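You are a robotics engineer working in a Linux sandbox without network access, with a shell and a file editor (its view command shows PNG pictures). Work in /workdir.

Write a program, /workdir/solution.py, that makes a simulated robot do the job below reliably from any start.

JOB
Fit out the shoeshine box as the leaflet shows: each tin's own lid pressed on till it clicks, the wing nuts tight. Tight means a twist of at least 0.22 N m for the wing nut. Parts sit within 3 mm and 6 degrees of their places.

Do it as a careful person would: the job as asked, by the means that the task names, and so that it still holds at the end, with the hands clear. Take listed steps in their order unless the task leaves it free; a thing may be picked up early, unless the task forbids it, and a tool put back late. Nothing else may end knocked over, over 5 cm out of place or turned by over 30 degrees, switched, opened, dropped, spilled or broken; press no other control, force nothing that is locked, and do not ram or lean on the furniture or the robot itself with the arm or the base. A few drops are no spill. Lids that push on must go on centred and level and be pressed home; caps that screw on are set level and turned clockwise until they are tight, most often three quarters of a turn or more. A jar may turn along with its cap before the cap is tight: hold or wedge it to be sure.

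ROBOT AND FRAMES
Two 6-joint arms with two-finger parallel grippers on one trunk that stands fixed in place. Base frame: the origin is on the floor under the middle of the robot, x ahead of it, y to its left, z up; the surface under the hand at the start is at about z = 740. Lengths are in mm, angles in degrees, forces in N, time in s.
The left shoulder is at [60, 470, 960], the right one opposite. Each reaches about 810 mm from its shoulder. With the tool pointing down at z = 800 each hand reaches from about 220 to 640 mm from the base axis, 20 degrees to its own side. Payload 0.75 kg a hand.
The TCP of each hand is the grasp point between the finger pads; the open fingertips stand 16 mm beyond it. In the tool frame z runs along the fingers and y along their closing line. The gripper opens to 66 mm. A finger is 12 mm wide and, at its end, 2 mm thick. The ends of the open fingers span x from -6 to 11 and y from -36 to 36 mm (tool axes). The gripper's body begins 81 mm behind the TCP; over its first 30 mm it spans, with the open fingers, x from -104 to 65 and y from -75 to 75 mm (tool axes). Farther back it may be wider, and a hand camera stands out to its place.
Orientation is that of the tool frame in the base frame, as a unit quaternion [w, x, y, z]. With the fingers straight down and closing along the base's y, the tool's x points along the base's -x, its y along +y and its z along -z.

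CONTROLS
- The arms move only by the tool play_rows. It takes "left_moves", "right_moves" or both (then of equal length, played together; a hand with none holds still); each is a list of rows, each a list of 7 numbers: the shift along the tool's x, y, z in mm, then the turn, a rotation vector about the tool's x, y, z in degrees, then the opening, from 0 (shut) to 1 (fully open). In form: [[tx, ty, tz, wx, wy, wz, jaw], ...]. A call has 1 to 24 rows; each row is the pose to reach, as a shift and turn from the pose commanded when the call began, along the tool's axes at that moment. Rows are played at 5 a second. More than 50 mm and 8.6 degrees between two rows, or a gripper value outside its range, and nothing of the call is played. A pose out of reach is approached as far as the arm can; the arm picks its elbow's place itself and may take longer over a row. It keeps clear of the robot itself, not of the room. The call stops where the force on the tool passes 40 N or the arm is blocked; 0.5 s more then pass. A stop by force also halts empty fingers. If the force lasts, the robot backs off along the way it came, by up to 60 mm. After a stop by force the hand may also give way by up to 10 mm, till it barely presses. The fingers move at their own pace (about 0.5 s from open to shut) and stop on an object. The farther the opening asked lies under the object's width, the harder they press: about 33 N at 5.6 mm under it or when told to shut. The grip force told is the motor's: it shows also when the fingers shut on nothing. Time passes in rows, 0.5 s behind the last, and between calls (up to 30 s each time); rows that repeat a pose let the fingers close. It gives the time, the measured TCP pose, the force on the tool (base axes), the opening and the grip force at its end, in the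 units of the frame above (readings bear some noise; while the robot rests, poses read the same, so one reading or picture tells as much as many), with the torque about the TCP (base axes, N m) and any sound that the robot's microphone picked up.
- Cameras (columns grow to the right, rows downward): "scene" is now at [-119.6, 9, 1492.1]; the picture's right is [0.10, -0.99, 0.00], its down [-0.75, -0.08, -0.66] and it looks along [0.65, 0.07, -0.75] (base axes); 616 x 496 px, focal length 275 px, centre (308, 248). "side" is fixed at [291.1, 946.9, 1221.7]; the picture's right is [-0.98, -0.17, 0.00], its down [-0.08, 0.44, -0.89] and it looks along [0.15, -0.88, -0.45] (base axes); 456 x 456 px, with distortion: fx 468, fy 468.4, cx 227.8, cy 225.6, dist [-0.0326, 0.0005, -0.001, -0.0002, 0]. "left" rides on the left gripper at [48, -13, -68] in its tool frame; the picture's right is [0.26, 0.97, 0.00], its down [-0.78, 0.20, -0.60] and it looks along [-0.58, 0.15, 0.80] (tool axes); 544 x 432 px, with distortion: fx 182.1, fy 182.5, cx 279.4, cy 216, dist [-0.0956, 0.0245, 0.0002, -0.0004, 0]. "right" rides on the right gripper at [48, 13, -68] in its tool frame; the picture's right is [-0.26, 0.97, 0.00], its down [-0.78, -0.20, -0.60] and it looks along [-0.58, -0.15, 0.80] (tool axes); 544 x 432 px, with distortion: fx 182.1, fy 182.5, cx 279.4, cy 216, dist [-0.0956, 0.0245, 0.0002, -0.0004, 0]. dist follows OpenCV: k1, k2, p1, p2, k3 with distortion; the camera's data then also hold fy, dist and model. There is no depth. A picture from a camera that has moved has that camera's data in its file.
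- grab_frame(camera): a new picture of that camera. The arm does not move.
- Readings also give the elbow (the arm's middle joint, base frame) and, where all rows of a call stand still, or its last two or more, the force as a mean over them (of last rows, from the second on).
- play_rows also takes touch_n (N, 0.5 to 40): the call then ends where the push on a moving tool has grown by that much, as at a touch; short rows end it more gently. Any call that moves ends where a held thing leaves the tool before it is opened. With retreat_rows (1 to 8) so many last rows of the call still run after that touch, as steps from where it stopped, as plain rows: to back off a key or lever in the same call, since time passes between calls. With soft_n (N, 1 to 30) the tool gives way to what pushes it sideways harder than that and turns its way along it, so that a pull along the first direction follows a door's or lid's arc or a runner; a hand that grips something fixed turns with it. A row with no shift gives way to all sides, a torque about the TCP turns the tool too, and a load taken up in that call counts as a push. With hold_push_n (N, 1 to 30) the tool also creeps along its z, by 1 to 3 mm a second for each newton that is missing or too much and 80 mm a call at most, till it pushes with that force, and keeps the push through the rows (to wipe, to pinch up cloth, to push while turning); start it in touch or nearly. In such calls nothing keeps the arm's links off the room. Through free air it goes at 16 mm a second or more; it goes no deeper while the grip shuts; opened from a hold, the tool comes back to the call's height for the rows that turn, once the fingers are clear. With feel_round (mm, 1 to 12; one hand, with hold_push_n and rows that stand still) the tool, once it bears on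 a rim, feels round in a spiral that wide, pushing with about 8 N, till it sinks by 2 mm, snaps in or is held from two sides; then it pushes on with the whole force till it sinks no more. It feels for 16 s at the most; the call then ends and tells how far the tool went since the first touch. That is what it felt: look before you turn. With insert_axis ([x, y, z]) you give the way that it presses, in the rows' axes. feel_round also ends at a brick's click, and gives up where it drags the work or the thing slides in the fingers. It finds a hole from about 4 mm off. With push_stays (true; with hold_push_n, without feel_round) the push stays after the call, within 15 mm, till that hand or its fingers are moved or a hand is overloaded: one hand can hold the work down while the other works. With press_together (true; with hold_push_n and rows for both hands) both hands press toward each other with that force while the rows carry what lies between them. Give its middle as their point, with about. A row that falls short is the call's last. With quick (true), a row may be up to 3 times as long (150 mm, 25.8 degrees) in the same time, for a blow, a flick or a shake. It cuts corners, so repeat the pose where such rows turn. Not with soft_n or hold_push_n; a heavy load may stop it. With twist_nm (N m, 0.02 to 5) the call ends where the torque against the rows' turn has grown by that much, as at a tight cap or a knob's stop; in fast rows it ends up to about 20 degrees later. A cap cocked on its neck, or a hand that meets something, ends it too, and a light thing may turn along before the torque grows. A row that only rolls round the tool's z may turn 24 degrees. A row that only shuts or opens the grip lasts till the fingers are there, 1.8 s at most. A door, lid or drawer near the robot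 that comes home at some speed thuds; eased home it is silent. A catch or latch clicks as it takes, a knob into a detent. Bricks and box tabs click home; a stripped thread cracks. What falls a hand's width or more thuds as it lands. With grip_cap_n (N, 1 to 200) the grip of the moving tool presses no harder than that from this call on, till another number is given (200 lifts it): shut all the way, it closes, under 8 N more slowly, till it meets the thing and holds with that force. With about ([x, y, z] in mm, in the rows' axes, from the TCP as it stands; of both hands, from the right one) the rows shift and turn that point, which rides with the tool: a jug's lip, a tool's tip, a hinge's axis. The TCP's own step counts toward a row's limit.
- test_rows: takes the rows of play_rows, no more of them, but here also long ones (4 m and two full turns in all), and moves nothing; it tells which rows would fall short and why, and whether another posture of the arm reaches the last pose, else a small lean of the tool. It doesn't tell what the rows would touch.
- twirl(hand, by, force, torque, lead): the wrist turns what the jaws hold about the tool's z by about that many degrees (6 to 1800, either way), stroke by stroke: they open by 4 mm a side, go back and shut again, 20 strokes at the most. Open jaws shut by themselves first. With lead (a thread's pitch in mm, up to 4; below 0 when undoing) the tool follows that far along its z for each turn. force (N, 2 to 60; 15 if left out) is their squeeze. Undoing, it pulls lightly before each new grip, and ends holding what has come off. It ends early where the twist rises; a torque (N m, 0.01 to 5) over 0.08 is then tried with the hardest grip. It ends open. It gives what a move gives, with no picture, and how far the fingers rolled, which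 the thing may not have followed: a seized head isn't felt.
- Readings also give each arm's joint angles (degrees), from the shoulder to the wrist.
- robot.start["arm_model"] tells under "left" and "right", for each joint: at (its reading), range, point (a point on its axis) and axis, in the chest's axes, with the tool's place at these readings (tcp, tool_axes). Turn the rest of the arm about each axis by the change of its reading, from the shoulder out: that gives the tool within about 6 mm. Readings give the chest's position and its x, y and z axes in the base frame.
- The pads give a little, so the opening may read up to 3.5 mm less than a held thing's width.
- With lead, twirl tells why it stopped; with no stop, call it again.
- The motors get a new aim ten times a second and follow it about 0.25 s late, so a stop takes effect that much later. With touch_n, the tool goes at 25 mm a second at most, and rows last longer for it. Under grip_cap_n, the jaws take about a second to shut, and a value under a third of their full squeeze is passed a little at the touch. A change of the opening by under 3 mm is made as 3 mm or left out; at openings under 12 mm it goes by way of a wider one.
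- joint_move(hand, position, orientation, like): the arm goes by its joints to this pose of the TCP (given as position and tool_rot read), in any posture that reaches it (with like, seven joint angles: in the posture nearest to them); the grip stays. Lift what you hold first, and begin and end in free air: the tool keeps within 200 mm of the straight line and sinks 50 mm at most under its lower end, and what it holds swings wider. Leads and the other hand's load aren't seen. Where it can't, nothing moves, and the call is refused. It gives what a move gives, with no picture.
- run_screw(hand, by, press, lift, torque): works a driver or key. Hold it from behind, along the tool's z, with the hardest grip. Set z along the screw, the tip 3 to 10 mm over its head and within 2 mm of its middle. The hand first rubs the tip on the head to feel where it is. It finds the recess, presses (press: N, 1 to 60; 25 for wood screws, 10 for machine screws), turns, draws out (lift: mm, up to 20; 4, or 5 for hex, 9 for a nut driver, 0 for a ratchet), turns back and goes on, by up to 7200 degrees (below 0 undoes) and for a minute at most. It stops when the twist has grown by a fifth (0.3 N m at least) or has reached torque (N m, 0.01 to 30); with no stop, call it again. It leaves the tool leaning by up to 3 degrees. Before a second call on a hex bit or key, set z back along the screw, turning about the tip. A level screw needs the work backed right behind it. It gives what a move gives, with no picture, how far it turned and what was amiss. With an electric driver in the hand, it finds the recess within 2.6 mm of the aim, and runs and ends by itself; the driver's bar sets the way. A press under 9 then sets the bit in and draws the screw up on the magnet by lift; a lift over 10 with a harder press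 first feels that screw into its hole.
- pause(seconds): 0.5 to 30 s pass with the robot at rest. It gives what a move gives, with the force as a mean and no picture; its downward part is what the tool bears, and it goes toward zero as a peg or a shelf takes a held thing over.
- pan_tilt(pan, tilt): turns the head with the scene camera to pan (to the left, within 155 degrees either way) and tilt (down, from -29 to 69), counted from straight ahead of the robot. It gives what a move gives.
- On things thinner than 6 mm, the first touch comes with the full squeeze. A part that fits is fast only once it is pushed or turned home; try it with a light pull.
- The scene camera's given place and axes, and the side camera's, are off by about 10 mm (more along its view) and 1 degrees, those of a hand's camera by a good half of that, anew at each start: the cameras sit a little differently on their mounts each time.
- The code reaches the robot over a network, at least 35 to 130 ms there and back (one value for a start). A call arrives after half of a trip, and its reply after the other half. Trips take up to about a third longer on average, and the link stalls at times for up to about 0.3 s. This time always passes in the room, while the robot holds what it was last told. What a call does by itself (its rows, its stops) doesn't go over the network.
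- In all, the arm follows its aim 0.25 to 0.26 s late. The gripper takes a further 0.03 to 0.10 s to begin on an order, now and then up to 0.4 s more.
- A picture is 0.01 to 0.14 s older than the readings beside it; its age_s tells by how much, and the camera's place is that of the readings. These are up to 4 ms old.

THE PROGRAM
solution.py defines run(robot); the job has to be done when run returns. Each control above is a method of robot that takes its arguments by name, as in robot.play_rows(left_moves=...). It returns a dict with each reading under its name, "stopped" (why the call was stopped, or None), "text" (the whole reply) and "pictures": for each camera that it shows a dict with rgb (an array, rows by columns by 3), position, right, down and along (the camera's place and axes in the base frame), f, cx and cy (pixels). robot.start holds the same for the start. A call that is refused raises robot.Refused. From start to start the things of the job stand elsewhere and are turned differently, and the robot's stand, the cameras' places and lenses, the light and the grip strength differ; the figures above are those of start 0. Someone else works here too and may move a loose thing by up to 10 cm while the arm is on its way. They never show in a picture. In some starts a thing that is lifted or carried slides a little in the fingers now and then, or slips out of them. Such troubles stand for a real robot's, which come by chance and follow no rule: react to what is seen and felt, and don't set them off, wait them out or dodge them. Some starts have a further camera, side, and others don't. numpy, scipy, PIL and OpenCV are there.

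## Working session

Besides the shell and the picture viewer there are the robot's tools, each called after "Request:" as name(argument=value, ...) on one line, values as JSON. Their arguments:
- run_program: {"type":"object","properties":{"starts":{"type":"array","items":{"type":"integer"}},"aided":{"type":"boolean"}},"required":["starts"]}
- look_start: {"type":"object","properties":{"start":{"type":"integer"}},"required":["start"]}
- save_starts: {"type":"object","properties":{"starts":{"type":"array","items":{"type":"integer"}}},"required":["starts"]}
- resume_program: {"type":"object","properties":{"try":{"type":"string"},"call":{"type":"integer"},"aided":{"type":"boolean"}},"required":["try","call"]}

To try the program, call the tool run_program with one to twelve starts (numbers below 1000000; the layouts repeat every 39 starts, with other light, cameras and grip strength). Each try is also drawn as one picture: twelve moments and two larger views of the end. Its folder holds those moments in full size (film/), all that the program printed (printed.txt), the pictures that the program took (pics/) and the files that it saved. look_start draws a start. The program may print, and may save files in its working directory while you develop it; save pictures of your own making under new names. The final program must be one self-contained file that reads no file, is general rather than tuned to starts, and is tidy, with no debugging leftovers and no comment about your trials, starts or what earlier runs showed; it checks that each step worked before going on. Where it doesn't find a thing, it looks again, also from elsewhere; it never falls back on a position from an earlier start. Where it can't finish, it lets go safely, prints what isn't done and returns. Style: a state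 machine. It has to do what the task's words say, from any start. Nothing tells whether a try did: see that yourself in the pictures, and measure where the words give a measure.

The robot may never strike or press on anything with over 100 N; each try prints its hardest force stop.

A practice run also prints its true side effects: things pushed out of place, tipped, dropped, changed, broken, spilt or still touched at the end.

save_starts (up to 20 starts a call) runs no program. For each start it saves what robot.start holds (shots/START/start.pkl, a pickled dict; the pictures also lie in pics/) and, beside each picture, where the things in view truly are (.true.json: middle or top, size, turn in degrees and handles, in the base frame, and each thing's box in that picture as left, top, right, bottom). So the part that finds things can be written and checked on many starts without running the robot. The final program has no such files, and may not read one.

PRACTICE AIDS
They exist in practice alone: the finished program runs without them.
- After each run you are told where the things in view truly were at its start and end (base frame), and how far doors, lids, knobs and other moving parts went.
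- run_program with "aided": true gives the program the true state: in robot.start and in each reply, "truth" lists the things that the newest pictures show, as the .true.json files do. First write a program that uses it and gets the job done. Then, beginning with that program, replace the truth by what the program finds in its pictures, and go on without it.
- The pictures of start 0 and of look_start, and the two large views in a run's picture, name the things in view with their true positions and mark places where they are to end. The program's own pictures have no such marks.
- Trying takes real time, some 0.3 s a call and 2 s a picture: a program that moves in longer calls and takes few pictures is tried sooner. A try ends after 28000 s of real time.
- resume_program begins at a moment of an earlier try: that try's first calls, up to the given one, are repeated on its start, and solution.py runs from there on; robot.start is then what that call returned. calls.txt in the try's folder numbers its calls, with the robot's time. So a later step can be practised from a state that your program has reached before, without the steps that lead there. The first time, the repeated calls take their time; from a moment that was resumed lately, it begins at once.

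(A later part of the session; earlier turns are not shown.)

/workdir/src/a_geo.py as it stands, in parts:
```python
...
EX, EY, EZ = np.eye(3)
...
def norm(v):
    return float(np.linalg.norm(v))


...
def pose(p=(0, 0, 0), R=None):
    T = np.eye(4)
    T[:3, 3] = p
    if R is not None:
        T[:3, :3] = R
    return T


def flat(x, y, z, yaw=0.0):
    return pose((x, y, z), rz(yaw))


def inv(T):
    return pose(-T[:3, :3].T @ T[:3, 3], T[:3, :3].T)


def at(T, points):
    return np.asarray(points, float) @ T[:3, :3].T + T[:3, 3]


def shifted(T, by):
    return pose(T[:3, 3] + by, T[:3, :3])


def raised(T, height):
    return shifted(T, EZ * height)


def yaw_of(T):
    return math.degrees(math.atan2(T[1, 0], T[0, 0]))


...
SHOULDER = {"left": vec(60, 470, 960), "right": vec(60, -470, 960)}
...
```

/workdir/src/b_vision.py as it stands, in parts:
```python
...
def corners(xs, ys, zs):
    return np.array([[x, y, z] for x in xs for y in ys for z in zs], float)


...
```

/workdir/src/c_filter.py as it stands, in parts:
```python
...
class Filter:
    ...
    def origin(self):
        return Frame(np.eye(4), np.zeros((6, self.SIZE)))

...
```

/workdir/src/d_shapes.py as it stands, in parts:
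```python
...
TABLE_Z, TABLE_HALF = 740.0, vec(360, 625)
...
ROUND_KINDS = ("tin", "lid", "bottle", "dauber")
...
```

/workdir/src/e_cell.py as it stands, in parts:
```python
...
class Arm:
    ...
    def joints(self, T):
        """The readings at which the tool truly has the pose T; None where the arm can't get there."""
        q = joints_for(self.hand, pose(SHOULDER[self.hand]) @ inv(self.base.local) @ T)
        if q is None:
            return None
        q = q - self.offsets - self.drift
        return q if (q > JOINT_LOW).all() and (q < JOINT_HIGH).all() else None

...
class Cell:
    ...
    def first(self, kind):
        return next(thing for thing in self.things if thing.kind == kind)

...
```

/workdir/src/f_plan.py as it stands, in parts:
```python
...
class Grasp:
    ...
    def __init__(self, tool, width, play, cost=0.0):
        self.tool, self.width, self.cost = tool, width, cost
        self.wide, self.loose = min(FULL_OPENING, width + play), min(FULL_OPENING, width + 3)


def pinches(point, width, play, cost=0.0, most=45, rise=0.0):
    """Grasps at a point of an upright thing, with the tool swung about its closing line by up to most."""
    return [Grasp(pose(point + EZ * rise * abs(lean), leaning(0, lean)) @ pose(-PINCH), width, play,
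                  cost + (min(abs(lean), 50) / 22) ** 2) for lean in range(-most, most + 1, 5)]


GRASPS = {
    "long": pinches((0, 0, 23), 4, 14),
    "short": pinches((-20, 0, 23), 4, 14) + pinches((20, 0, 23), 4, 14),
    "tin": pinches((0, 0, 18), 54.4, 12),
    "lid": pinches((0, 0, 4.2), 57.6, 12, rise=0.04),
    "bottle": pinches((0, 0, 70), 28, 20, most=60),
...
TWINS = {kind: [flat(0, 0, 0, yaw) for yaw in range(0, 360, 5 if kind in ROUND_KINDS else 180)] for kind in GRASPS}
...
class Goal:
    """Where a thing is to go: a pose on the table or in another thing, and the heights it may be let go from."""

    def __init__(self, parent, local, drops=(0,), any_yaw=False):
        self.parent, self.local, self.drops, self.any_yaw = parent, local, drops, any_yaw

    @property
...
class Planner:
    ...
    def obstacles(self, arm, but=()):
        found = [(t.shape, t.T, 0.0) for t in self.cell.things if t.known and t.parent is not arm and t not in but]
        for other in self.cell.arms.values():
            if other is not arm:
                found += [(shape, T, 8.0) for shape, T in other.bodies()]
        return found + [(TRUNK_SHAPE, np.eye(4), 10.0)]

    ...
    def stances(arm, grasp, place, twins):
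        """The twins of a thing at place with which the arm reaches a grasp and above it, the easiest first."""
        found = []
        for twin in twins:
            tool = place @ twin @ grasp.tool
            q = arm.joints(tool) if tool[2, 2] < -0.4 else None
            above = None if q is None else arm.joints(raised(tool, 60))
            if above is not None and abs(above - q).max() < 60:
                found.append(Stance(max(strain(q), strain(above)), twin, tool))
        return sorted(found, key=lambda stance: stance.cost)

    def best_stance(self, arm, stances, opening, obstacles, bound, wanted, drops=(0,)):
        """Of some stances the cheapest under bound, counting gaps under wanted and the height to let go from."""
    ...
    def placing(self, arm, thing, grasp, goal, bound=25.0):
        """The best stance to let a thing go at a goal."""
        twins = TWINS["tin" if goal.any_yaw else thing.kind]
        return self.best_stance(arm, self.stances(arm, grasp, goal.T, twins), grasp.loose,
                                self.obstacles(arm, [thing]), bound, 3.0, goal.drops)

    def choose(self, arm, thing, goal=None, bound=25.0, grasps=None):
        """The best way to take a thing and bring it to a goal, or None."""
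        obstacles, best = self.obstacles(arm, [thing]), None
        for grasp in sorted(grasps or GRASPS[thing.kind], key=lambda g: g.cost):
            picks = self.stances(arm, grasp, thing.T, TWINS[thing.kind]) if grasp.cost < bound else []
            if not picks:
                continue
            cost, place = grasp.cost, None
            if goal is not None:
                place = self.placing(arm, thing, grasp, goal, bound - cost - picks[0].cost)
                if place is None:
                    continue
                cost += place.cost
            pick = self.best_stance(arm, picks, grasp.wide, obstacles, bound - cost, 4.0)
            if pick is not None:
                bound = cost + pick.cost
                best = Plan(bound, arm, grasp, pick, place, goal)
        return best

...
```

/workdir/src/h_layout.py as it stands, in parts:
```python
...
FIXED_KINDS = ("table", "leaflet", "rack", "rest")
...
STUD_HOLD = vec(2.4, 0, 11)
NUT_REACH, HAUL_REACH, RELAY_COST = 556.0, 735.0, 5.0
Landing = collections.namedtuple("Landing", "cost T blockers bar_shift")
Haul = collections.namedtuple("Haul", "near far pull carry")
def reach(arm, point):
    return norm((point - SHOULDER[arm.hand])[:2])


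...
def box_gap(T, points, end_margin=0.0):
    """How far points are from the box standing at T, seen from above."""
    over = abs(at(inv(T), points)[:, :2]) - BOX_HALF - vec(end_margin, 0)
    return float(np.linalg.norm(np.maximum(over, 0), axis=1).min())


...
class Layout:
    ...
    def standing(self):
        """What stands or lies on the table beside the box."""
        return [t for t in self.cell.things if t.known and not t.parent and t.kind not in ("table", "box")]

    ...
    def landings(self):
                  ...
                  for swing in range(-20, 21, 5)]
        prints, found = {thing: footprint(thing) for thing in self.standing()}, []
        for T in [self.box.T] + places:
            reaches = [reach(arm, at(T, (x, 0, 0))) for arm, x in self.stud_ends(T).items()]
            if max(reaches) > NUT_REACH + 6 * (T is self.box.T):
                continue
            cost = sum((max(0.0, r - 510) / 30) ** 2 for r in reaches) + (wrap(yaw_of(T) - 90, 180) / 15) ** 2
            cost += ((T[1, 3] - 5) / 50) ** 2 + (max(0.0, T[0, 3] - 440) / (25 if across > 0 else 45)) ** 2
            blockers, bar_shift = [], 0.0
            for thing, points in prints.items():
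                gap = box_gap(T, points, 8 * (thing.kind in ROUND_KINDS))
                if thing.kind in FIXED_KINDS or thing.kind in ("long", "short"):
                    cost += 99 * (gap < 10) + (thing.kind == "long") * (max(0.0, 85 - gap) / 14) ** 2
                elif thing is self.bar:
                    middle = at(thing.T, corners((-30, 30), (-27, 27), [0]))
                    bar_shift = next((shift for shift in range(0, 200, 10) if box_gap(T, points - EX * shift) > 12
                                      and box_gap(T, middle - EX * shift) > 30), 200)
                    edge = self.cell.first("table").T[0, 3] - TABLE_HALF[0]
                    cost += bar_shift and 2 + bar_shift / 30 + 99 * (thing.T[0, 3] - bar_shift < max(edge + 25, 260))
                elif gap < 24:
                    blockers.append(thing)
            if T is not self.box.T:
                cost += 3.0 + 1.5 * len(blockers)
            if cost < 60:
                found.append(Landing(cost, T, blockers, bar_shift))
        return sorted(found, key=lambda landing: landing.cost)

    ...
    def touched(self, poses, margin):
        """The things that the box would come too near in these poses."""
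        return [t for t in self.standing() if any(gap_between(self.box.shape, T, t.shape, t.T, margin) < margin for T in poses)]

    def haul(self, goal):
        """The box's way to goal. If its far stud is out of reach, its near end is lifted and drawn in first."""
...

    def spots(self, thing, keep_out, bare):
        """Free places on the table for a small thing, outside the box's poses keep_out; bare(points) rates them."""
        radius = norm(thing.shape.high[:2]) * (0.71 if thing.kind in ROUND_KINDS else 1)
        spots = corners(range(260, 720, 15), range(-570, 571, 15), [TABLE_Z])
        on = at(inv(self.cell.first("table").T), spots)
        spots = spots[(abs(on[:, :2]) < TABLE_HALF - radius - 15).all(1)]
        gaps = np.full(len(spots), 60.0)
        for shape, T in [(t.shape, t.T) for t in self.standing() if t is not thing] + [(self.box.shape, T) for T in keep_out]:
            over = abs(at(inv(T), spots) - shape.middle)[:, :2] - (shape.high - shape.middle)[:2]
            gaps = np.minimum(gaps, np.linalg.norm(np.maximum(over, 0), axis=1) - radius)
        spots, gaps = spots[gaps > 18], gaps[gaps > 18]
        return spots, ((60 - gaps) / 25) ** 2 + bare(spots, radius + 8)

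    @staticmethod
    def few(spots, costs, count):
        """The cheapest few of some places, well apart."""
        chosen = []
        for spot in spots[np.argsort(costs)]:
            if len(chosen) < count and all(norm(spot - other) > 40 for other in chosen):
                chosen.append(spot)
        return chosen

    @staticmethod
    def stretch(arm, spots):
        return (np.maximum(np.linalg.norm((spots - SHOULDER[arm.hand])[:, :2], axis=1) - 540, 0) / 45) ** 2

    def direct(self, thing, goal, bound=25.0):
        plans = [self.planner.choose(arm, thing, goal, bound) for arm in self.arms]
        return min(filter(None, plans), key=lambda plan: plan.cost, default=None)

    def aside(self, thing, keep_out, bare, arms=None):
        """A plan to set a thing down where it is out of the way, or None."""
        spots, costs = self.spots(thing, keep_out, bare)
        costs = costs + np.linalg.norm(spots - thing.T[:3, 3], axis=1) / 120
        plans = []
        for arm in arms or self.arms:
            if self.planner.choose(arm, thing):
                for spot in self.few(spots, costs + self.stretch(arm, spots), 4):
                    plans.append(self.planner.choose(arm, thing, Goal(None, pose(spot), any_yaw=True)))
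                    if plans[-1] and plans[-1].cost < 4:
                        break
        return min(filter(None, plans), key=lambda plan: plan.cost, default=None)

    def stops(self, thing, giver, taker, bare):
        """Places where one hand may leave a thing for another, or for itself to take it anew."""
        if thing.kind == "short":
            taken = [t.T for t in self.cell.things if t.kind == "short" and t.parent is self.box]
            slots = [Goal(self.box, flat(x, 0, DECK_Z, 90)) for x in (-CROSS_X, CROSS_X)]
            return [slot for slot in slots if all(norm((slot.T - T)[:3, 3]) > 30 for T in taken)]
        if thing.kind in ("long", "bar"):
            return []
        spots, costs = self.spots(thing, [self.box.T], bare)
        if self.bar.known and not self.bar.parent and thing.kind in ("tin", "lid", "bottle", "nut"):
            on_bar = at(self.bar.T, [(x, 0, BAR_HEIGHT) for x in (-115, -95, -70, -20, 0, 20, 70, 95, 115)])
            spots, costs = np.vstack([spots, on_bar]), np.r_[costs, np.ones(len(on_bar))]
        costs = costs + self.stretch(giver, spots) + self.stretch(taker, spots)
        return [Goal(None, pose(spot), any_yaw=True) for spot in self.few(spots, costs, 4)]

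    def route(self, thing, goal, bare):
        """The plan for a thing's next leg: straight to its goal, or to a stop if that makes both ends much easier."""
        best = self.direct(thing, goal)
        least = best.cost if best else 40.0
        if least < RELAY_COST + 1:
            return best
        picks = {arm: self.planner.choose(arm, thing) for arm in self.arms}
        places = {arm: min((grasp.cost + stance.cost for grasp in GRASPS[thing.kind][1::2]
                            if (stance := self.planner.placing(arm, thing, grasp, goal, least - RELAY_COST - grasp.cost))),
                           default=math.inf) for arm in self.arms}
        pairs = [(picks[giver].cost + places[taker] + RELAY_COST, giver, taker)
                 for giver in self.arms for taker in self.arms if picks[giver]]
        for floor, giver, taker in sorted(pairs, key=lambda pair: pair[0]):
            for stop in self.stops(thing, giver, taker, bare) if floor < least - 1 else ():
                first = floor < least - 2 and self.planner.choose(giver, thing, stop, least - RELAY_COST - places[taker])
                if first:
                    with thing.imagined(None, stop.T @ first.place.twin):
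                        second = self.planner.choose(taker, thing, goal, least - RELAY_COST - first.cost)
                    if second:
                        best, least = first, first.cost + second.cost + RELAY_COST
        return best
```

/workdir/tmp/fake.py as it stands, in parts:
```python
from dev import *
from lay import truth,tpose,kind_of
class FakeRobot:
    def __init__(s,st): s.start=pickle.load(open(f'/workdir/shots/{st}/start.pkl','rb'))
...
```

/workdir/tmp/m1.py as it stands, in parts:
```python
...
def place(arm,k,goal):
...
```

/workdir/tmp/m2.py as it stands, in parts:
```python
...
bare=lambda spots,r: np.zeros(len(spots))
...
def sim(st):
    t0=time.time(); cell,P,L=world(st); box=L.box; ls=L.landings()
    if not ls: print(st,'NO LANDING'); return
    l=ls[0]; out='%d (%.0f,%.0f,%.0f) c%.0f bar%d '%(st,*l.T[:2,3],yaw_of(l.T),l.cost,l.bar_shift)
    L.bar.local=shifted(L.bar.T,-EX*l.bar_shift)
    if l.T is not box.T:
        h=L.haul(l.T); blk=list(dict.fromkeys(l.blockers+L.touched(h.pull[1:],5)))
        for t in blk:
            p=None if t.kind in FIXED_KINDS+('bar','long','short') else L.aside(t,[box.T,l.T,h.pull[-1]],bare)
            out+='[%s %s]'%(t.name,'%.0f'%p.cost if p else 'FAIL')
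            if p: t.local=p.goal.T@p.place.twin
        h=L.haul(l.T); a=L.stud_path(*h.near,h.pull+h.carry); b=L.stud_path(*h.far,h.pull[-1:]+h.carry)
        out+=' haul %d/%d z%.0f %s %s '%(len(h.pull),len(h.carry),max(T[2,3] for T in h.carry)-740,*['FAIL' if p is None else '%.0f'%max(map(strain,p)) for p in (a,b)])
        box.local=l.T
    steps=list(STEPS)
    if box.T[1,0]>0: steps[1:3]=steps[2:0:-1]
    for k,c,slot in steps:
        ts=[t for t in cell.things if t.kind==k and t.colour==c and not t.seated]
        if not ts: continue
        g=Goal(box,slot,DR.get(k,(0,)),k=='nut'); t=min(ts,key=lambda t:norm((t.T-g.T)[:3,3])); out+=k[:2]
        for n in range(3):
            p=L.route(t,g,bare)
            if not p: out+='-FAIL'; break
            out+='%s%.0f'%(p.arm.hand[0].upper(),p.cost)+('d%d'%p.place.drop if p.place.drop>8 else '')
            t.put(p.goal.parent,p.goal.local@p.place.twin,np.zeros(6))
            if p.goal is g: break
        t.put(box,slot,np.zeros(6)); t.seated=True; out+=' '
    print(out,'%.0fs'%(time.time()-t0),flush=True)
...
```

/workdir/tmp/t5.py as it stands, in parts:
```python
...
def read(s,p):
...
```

```bash
cd /workdir && python3 - <<'E'
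p='src/h_layout.py'; s=open(p).read()
s=s.replace('"cost T blockers bar_shift"','"cost T blockers"').replace('556.0, 735.0','562.0, 735.0')
a=s.index('            blockers, bar_shift = [], 0.0'); b=s.index('        return sorted(found, key=lambda landing')
s=s[:a]+'''            blockers = []
            for thing, points in prints.items():
                gap = box_gap(T, points, 8 * (thing.kind in ROUND_KINDS))
                if thing.kind in FIXED_KINDS or thing.kind in ("long", "short"):
                    cost += 99 * (gap < 10) + (thing.kind == "long") * (max(0.0, 90 - gap) / 14) ** 2
                elif thing is self.bar:
                    blockers += [thing] * (gap < 12 or box_gap(T, at(thing.T, corners((-25, 25), (-27, 27), [0]))) < 31)
                elif gap < 24:
                    blockers.append(thing)
            cost += 3.0 * (T is not self.box.T) + sum({"bar": 5.0, "pad": 8.0}.get(t.kind, 1.5) for t in blockers)
            if cost < 60:
                found.append(Landing(cost, T, blockers))
'''+s[b:]
a=s.index('    def spots('); b=s.index('    def direct(')
s=s[:a]+'''    def spots(self, thing, keep_out, bare):
        """Free places (x, y, z, yaw) on the table with their costs, outside the box's poses keep_out."""
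        length, width = thing.shape.high[:2]
        radius = width if thing.kind in ("bar", "pad") else length
        yaws = range(0, 180, 10) if radius < length else [0]
        spots = np.array(list(itertools.product(range(260, 720, 15), range(-570, 571, 15), [TABLE_Z], yaws)))
        along = np.linspace(radius - length, length - radius, 1 + int((length - radius) / 15))[:, None, None]
        points = spots[:, :3] + along * np.column_stack([np.cos(np.radians(spots[:, 3])), np.sin(np.radians(spots[:, 3])), 0 * spots[:, 3]])
        gaps = np.where((abs(at(inv(self.cell.first("table").T), points)[..., :2]) < TABLE_HALF - radius - 8).all(2), 60.0, 0)
        for shape, T in [(t.shape, t.T) for t in self.standing() if t is not thing] + [(self.box.shape, T) for T in keep_out]:
            over = abs(at(inv(T), points) - shape.middle)[..., :2] - (shape.high - shape.middle)[:2]
            gaps = np.minimum(gaps, np.linalg.norm(np.maximum(over, 0), axis=2) - radius - 14 * (shape is self.box.shape))
        free = gaps.min(0) > 16
        doubt = bare(points[:, free].reshape(-1, 3), radius + 6).reshape(len(along), -1).max(0)
        return spots[free], ((60 - gaps.min(0)[free]) / 25) ** 2 + doubt

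    @staticmethod
    def few(spots, costs, count):
        """Goals at the cheapest few of some places, well apart."""
        chosen = []
        for spot in spots[np.argsort(costs)[:2000]]:
            if len(chosen) < count and all(norm(spot - other) > 40 for other in chosen):
                chosen.append(spot)
        return [Goal(None, flat(*spot)) for spot in chosen]

    @staticmethod
    def stretch(arm, spots, origin=None):
        """The cost of places far out in an arm's reach, or too near for a hand that leans to reach origin."""
        far = np.linalg.norm(spots[:, :2] - SHOULDER[arm.hand][:2], axis=1)
        least = 300 if origin is None or reach(arm, origin) < 650 else reach(arm, origin) - 110
        return (np.maximum(far - 540, 0) / 50) ** 2 + (np.maximum(least - far, 0) / 30) ** 2

'''+s[b:]
a=s.index('    def aside('); b=s.index('    def stops(')
s=s[:a]+'''    def aside(self, thing, keep_out, bare):
        """A plan to set a thing down where it is out of the way, or None."""
        spots, costs = self.spots(thing, keep_out, bare)
        costs = costs + np.linalg.norm(spots[:, :3] - thing.T[:3, 3], axis=1) / 120
        plans = []
        for arm in self.arms:
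            if self.planner.choose(arm, thing):
                for goal in self.few(spots, costs + self.stretch(arm, spots, thing.T[:3, 3]), 6):
                    plans.append(self.planner.choose(arm, thing, goal))
                    if plans[-1] and plans[-1].cost < 4:
                        break
        return min(filter(None, plans), key=lambda plan: plan.cost, default=None)

'''+s[b:]
s=s.replace('''            spots, costs = np.vstack([spots, on_bar]), np.r_[costs, np.ones(len(on_bar))]
        costs = costs + self.stretch(giver, spots) + self.stretch(taker, spots)
        return [Goal(None, pose(spot), any_yaw=True) for spot in self.few(spots, costs, 4)]''','''            spots, costs = np.vstack([spots, np.pad(on_bar, ((0, 0), (0, 1)))]), np.r_[costs, np.ones(len(on_bar))]
        return self.few(spots, costs + self.stretch(giver, spots, thing.T[:3, 3]) + self.stretch(taker, spots), 5)''')
s=s.replace('''for grasp in GRASPS[thing.kind][1::2]
                            if (stance''','''for grasp in goal.grasps or GRASPS[thing.kind]
                            if (stance''')
open(p,'w').write(s)
p='src/f_plan.py'; s=open(p).read()
s=s.replace('''"long": pinches((0, 0, 23), 4, 14),''','''"long": [grasp for x in (0, -25, 25) for grasp in pinches((x, 0, 23), 4, 14, cost=abs(x) / 15)],''')
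s=s.replace('''    def __init__(self, parent, local, drops=(0,), any_yaw=False):
        self.parent, self.local, self.drops, self.any_yaw = parent, local, drops, any_yaw
''','''    def __init__(self, parent, local, drops=(0,), grasps=None):
        self.parent, self.local, self.drops, self.grasps = parent, local, drops, grasps
''')
s=s.replace('''        twins = TWINS["tin" if goal.any_yaw else thing.kind]
        return self.best_stance(arm, self.stances(arm, grasp, goal.T, twins), grasp.loose,
                                self.obstacles(arm, [thing]), bound, 3.0, goal.drops)''','''        stances = self.stances(arm, grasp, goal.T, TWINS["tin" if thing.kind == "nut" else thing.kind]) if bound > 0 else []
        return self.best_stance(arm, stances, grasp.loose, self.obstacles(arm, [thing]), bound, 3.0, goal.drops)''')
s=s.replace('''def choose(self, arm, thing, goal=None, bound=25.0, grasps=None):''','''def choose(self, arm, thing, goal=None, bound=25.0):''').replace("sorted(grasps or GRASPS[thing.kind],","sorted(goal and goal.grasps or GRASPS[thing.kind],")
s=s.replace('''            above = None if q is None else arm.joints(raised(tool, 60))
''','''            above = None if q is None else arm.joints(raised(tool, 60 if tool[2, 3] < TABLE_Z + 140 else 30))
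''')
open(p,'w').write(s)
p='tmp/m2.py'; s=open(p).read()
s=s.replace("c%.0f bar%d '%(st,*l.T[:2,3],yaw_of(l.T),l.cost,l.bar_shift)","c%.0f '%(st,*l.T[:2,3],yaw_of(l.T),l.cost)").replace("    L.bar.local=shifted(L.bar.T,-EX*l.bar_shift)\n","")
s=s.replace("""    if l.T is not box.T:
        h=L.haul(l.T); blk=list(dict.fromkeys(l.blockers+L.touched(h.pull[1:],5)))
        for t in blk:
            p=None if t.kind in FIXED_KINDS+('bar','long','short') else L.aside(t,[box.T,l.T,h.pull[-1]],bare)
            out+='[%s %s]'%(t.name,'%.0f'%p.cost if p else 'FAIL')
            if p: t.local=p.goal.T@p.place.twin
""","""    pull=[box.T] if l.T is box.T else L.haul(l.T).pull; blk=list(dict.fromkeys(l.blockers+L.touched(pull[1:],5)))
    for t in sorted(blk,key=lambda t:t.kind=='bar'):
        p=None if t.kind in FIXED_KINDS+('long','short') else L.aside(t,[box.T,l.T]+pull[-1:]*(t.kind!='bar'),bare)
        out+='[%s %s]'%(t.name,'%s%.0f'%(p.arm.hand[0],p.cost) if p else 'FAIL')
        if p: t.local=p.goal.T@p.place.twin
        if p and t.kind=='bar': out+='%s%.0f'%(t.T[:2,3],yaw_of(t.T))
    if l.T is not box.T:
""").replace("DR.get(k,(0,)),k=='nut')","DR.get(k,(0,)),pinches((0,0,4),16.5,14,most=0) if k=='nut' else None)")
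open(p,'w').write(s)
E
./py tmp/m2.py "range(0,39,2)" > tmp/o1 2>&1 & ./py tmp/m2.py "range(1,39,2)" > tmp/o2 2>&1; wait; cat tmp/o1 tmp/o2 | sort -n
```

```text
0 (450,-20,-85) c5 [lidbla l0] haul 1/15 z25 0 0 loR1 shR2 shR0 tiL6 tiL4 tiL0R6 liL1 liL16d16 liL0R1 boL0 daR1 daR1 boL6 baR1 nu-FAIL nuR2 paR6R2  39s
1 (420,30,-90) c10 [tinneu l0][bar l2][620. 480.]130 haul 19/50 z80 0 7 loR1 shR0L1 shR0 tiL8d10 tiL0 tiL7 liL1 liL0 liL1 boL0 daR2 daR1 boL3 baL0 nu-FAIL nuR2 pa-FAIL  14s
2 (480,30,-95) c11 [tinneu l0][bottlered l0] haul 14/59 z80 0 FAIL loR5 shR1L2 shR1 tiL6 tiL1 tiL8d10 liL1 liL0 liL4d10 boL1 daR4 daR2 boL4 baL3 nuR0L1 nuR1 pa-FAIL  12s
3 (440,70,-90) c7  haul 1/19 z50 0 0 loR5 shR2L0 shR3 tiL6 tiL0 tiL6 liL1 liL0 liL1 boL0 daR4 daR3 boL3 baL0 nuR0L1 nuR1 pa-FAIL  12s
4 (420,50,-90) c12 [nut r0][tinneu l0][bar l4][665. 420.]-120 haul 13/52 z80 2 6 loR2 shR0L0 shR0 tiL6 tiL0 tiL6 liL1 li-FAIL liL1 boL1 daR3 daR5 boL2 baL2 nu-FAIL nuR1 paR2  19s
5 (460,80,-95) c15 [dauber l0][lidneu l0] haul 1/22 z25 0 1 loR5 shR5L0 shR4 tiL6 tiL0 tiL7 liL1 liL0 liL1 boL0 daR6 daL1 boL2 baL0 nuR0L1 nuR4 paR0L3  14s
6 (470,-17,90) c2 loR2 shR4 shR0 tiL0R11d14 tiL11d12 tiL12d16 liL0R7d14 liL7d14 liL8d14 boL4 daR0 daR1 boR3 baR2 nuR1 nuR0L1 paR2  42s
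7 (450,50,-90) c11 [bottleblu l0][lidbro l0] haul 5/47 z80 0 5 loR4 shR1L1 shR1 tiL6 tiL0 tiL7 liL1 liL0 liL1 boL0 daR4 daR2 boL3 baL0 nuR0L1 nuR1 paR4  13s
8 (450,70,-100) c6  haul 1/30 z25 0 2 loR3 shR5L0 shR4 tiL6 tiL0 tiL7 liL1 liL0 liL1 boL0 daR4 daR2 boL2 baL0 nuR5L1 nuR1 paR4L3  15s
9 (460,70,85) c9  haul 1/16 z25 0 0 loR5 shR5L0 shR6 tiL11d14 tiL3 tiL10d16 liL9d14 liL1 liL6d16 boL1 daR5 daR3 boL0 baL0 nuR2 nuR0L1 paR5  19s
10 (420,80,-85) c13 [bar r2][ 695. -450.]-140 haul 21/48 z50 0 4 loR4 shR2L0 shR2 tiL10d12 tiL0 tiL6 liL1 liL0 liL1 boL0 daR6 daR2 boL1 baR4 nu-FAIL nuR2 pa-FAIL  15s
11 (470,80,-100) c14 [nut r0][tinneu l0] haul 1/27 z80 0 0 loR6 shR8L0 shR9 tiL6 tiL0 tiL7 liL1 liL0 liL1 boL0 daR6 daR3 boL2 baL0 nuL1 nuR3 paR7  15s
12 (500,20,-90) c8  haul 1/32 z50 0 5 loR5 shR2L4 shR2 tiL6 tiL3 tiL11d14 liL1 liL1 liL7d10 boL4 daR5 daR3 boL6 baL7 nuR0L1 nuR3 pa-FAIL  14s
13 (420,20,-90) c10 [nut r0][bar l0][440. 540.]20 haul 1/22 z25 0 0 loR1 shR0L1 shR0 tiL6 tiL1 tiL7d10 liL1 liL0 liL2 boL7 daR2 daR1 boL3 baL0 nu-FAIL nuR1R1 paR2  13s
14 (430,30,-90) c11 [tinneu l0][lidbro l0][bar FAIL] haul 14/42 z50 0 FAIL loR2 shR0L1 shR0 tiL6 tiL0 tiL7d10 liL1 liL0 liL2 boL1 daR6 daR1 boL3 ba-FAIL nu-FAIL nuR1 paR2  13s
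15 (450,70,-90) c14 [nut r0][nut l0][tinneu r0][lidbro l0] haul 1/23 z25 1 0 loR5 shR2L0 shR3 tiL6 tiL0 tiR6 liL1 liL0 liL1 boL0 daR5 daR4 boL2 baL0 nuL1 nuR2 paR7  14s
16 (440,70,-95) c7 [nut r0] haul 1/14 z25 0 0 loR3 shR2L0 shR3 tiL6 tiL0 tiL6 liL1 liL0 liL1 boL0 daR4 daR2 boL2 baL0 nuR0L1 nuR1 pa-FAIL  14s
17 (460,70,-90) c14 [nut r0][tinneu l0][lidbla l0] haul 1/21 z25 0 0 loR5 shR3L0 shR4 tiL6 tiL0 tiL6 liL1 liL0 liL1 boL1 daR5 daR3 boL2 baL0 nuR0L1 nuR4 paR7  13s
18 (420,20,-90) c11 [tinneu l0][bottleblu l0][bar l1][440. 540.]20 haul 6/49 z80 1 7 loR1 shR0L1 shR0 tiL6 tiL0 tiL7d10 liL1 liL0 liL6d10 boL0 daR2 daR2 boL3 baL0 nuL2 nuR2  13s
19 (430,60,-90) c8 [bottlered l0][dauber l0] haul 1/21 z25 0 0 loR3 shR1L0 shR1 tiL6 tiL0 tiL6 liL2 liL0 liL1 boL0 daL0 daR2 boL2 baL0 nuR0L1 nuR1 paR4  12s
20 (430,50,-95) c9 [bar l1][605. 570.]150 haul 1/41 z50 1 5 loR2 shR1L0 shR1 tiL6 tiL0 tiL6 liL1 liL0 liL1 boL0 daR8 daR3 boL2 baL0 nuL1 nuR1R1 paR2  13s
21 (420,70,-90) c13 [nut r0][dauber l0][bar l0][620. 570.]-10 haul 1/24 z25 0 0 loR3 shR1L0 shR2 tiL6 tiL0 tiL6 liL1 liL0 liL1 boL3 daL0 daR2 boL1 baL0 nu-FAIL nuR3R1 paR4  14s
22 (450,60,-95) c8 [nut r0][tinneu l0] haul 1/21 z50 0 0 loR3 shR2L0 shR2 tiL6 tiL0 tiL7 liL2 liL0 liL1 boL3 daR4 daR2 boL2 baL0 nuR0L1 nuR5 paR4  12s
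23 (460,50,85) c8 [nut r0] haul 1/39 z115 0 0 loR3 shR2L1 shR1 tiL13d16 tiL4 tiL10d16 liL8d16 liL1 liL6d16 boL1 daR1 daR2 boL0 baL1 nuR1 nuR0L1 paR4R5  19s
24 (420,10,95) c8 [bar l0][635. 510.]-30 haul 1/22 z25 0 0 loR1 shR4 shR0 tiL15d18 tiL4 tiL8 liL12d18 liL1 liL7d14 boL2 daR2 daR0 boL0 baL1 nu-FAIL nu-FAIL pa-FAIL  22s
25 (470,10,90) c7 [bottleblu l0] haul 1/17 z25 0 0 loR8 shR0L4 shR0 tiL0R12d16 tiL8d10 tiL11d16 liL0R7d14 liL5 liL7d14 boL3 daR2 daR1 boL1 baL2 nuR1 nuR0L1 pa-FAIL  37s
26 (420,30,-90) c11 [lidbla l0][lidbro l0][bar l3][455. 555.]0 haul 1/24 z50 0 0 loR1 shR0L1 shR0 tiL6 tiL6 tiL9 liL1 liL0 liL1 boL0 daR2 daR1 boL3 baL0 nu-FAIL nuR1 pa-FAIL  16s
27 (470,10,-90) c5 [tinneu l0] haul 1/21 z50 0 0 loR3 shR0L4 shR0 tiL6 tiL2 tiL10d12 liL1 liL1 liL7d10 boL0 daR4 daR1 boL5 baL2 nuR0L1 nuR1 paR3  15s
28 (440,50,-90) c8  haul 1/34 z80 0 0 loR6 shR1L1 shR1 tiL6 tiL0 tiL7 liL1 liL0 liL1 boL0 daR3 daR2 boL2 baL0 nuR0L1 nuR1R1 pa-FAIL  12s
29 (447,59,-88) c5 loR4 shR1L1 shR1 tiL6 tiL0 tiL7 liL1 liL2 liL1 boL1 daL4 daR2 boL2 baL0 nuR0L1 nuR7 paR5  12s
30 (490,-10,-90) c8 [lidbro l0] haul 1/12 z25 0 0 loR4 shR0R5 shR0 tiL6 tiL6 tiL0R6 liL1 liL1 liL0R1 boL1 daR3 daR1 boL7 baR4 nuR0L1 nuR1 pa-FAIL  30s
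31 (460,60,-95) c6  haul 1/24 z50 0 0 loR3 shR2L0 shR3 tiL6 tiL0 tiL7 liL1 liL0 liL1 boL0 daR5 daR3 boL3 baL0 nuR0L1 nuR1 paR7L1  12s
32 (500,20,-90) c11 [nut r0][bottlered l0] haul 1/15 z25 0 0 loR6 shR1L4 shR1 tiL6 tiL3 tiL11d14 liL1 liL1 liL7d10 boL1 daR6 daR9 boL6 baL7 nuR0L1 nuR3 pa-FAIL  14s
33 (480,40,-95) c9 [nut r0][lidbro l0] haul 1/40 z115 2 0 loR5 shR2L1 shR2 tiL6 tiL0 tiL8d10 liL4 liL0 liL3 boL0 daR4 daR3 boL4 baL2 nuR0L1 nuR3 pa-FAIL  10s
34 (440,30,-90) c5 [lidbro l0] haul 1/27 z50 0 0 loR2 shR0L1 shR0 tiL6 tiL0 tiL8d10 liL2 liL0 liL2 boL0 daR3 daR1 boL3 baL0 nuR0L1 nu-FAIL  11s
35 (460,50,-90) c6  haul 1/16 z25 0 0 loR4 shR2L1 shR2 tiL6 tiL0 tiL7d10 liL2 liL0 liL2 boL0 daR4 daR2 boL3 baL0 nuR0L1 nuR2 paR5  11s
36 (450,20,-95) c5 [tinbro l0] haul 1/15 z25 0 0 loR2 shR0L1 shR0 tiL6 tiL0 tiL8d10 liL1 liL0 liL3 boL0 daR3 daR1 boL4 baL1 nuR0L1 nuR3R1 pa-FAIL  12s
37 (480,70,-100) c16 [tinbla l0][bottlered l0][lidneu l0] haul 8/46 z80 0 3 loR5 shR6L0 shR6 tiL6 tiL0 tiL7 liL2 liL0 liL1 boL0 daR7 daR4 boL3 baL1 nuR0L1 nuR3 paR5  14s
38 (440,30,-85) c7 [tinbla l0][bottleblu l0] haul 12/46 z50 0 FAIL loR4 shR6 shR0 tiL6 tiL0 tiL8d10 liL1 liL0 liL4 boL0 daR3 daR1 boL3 baL0 nu-FAIL nuR2 paR8  13s
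```

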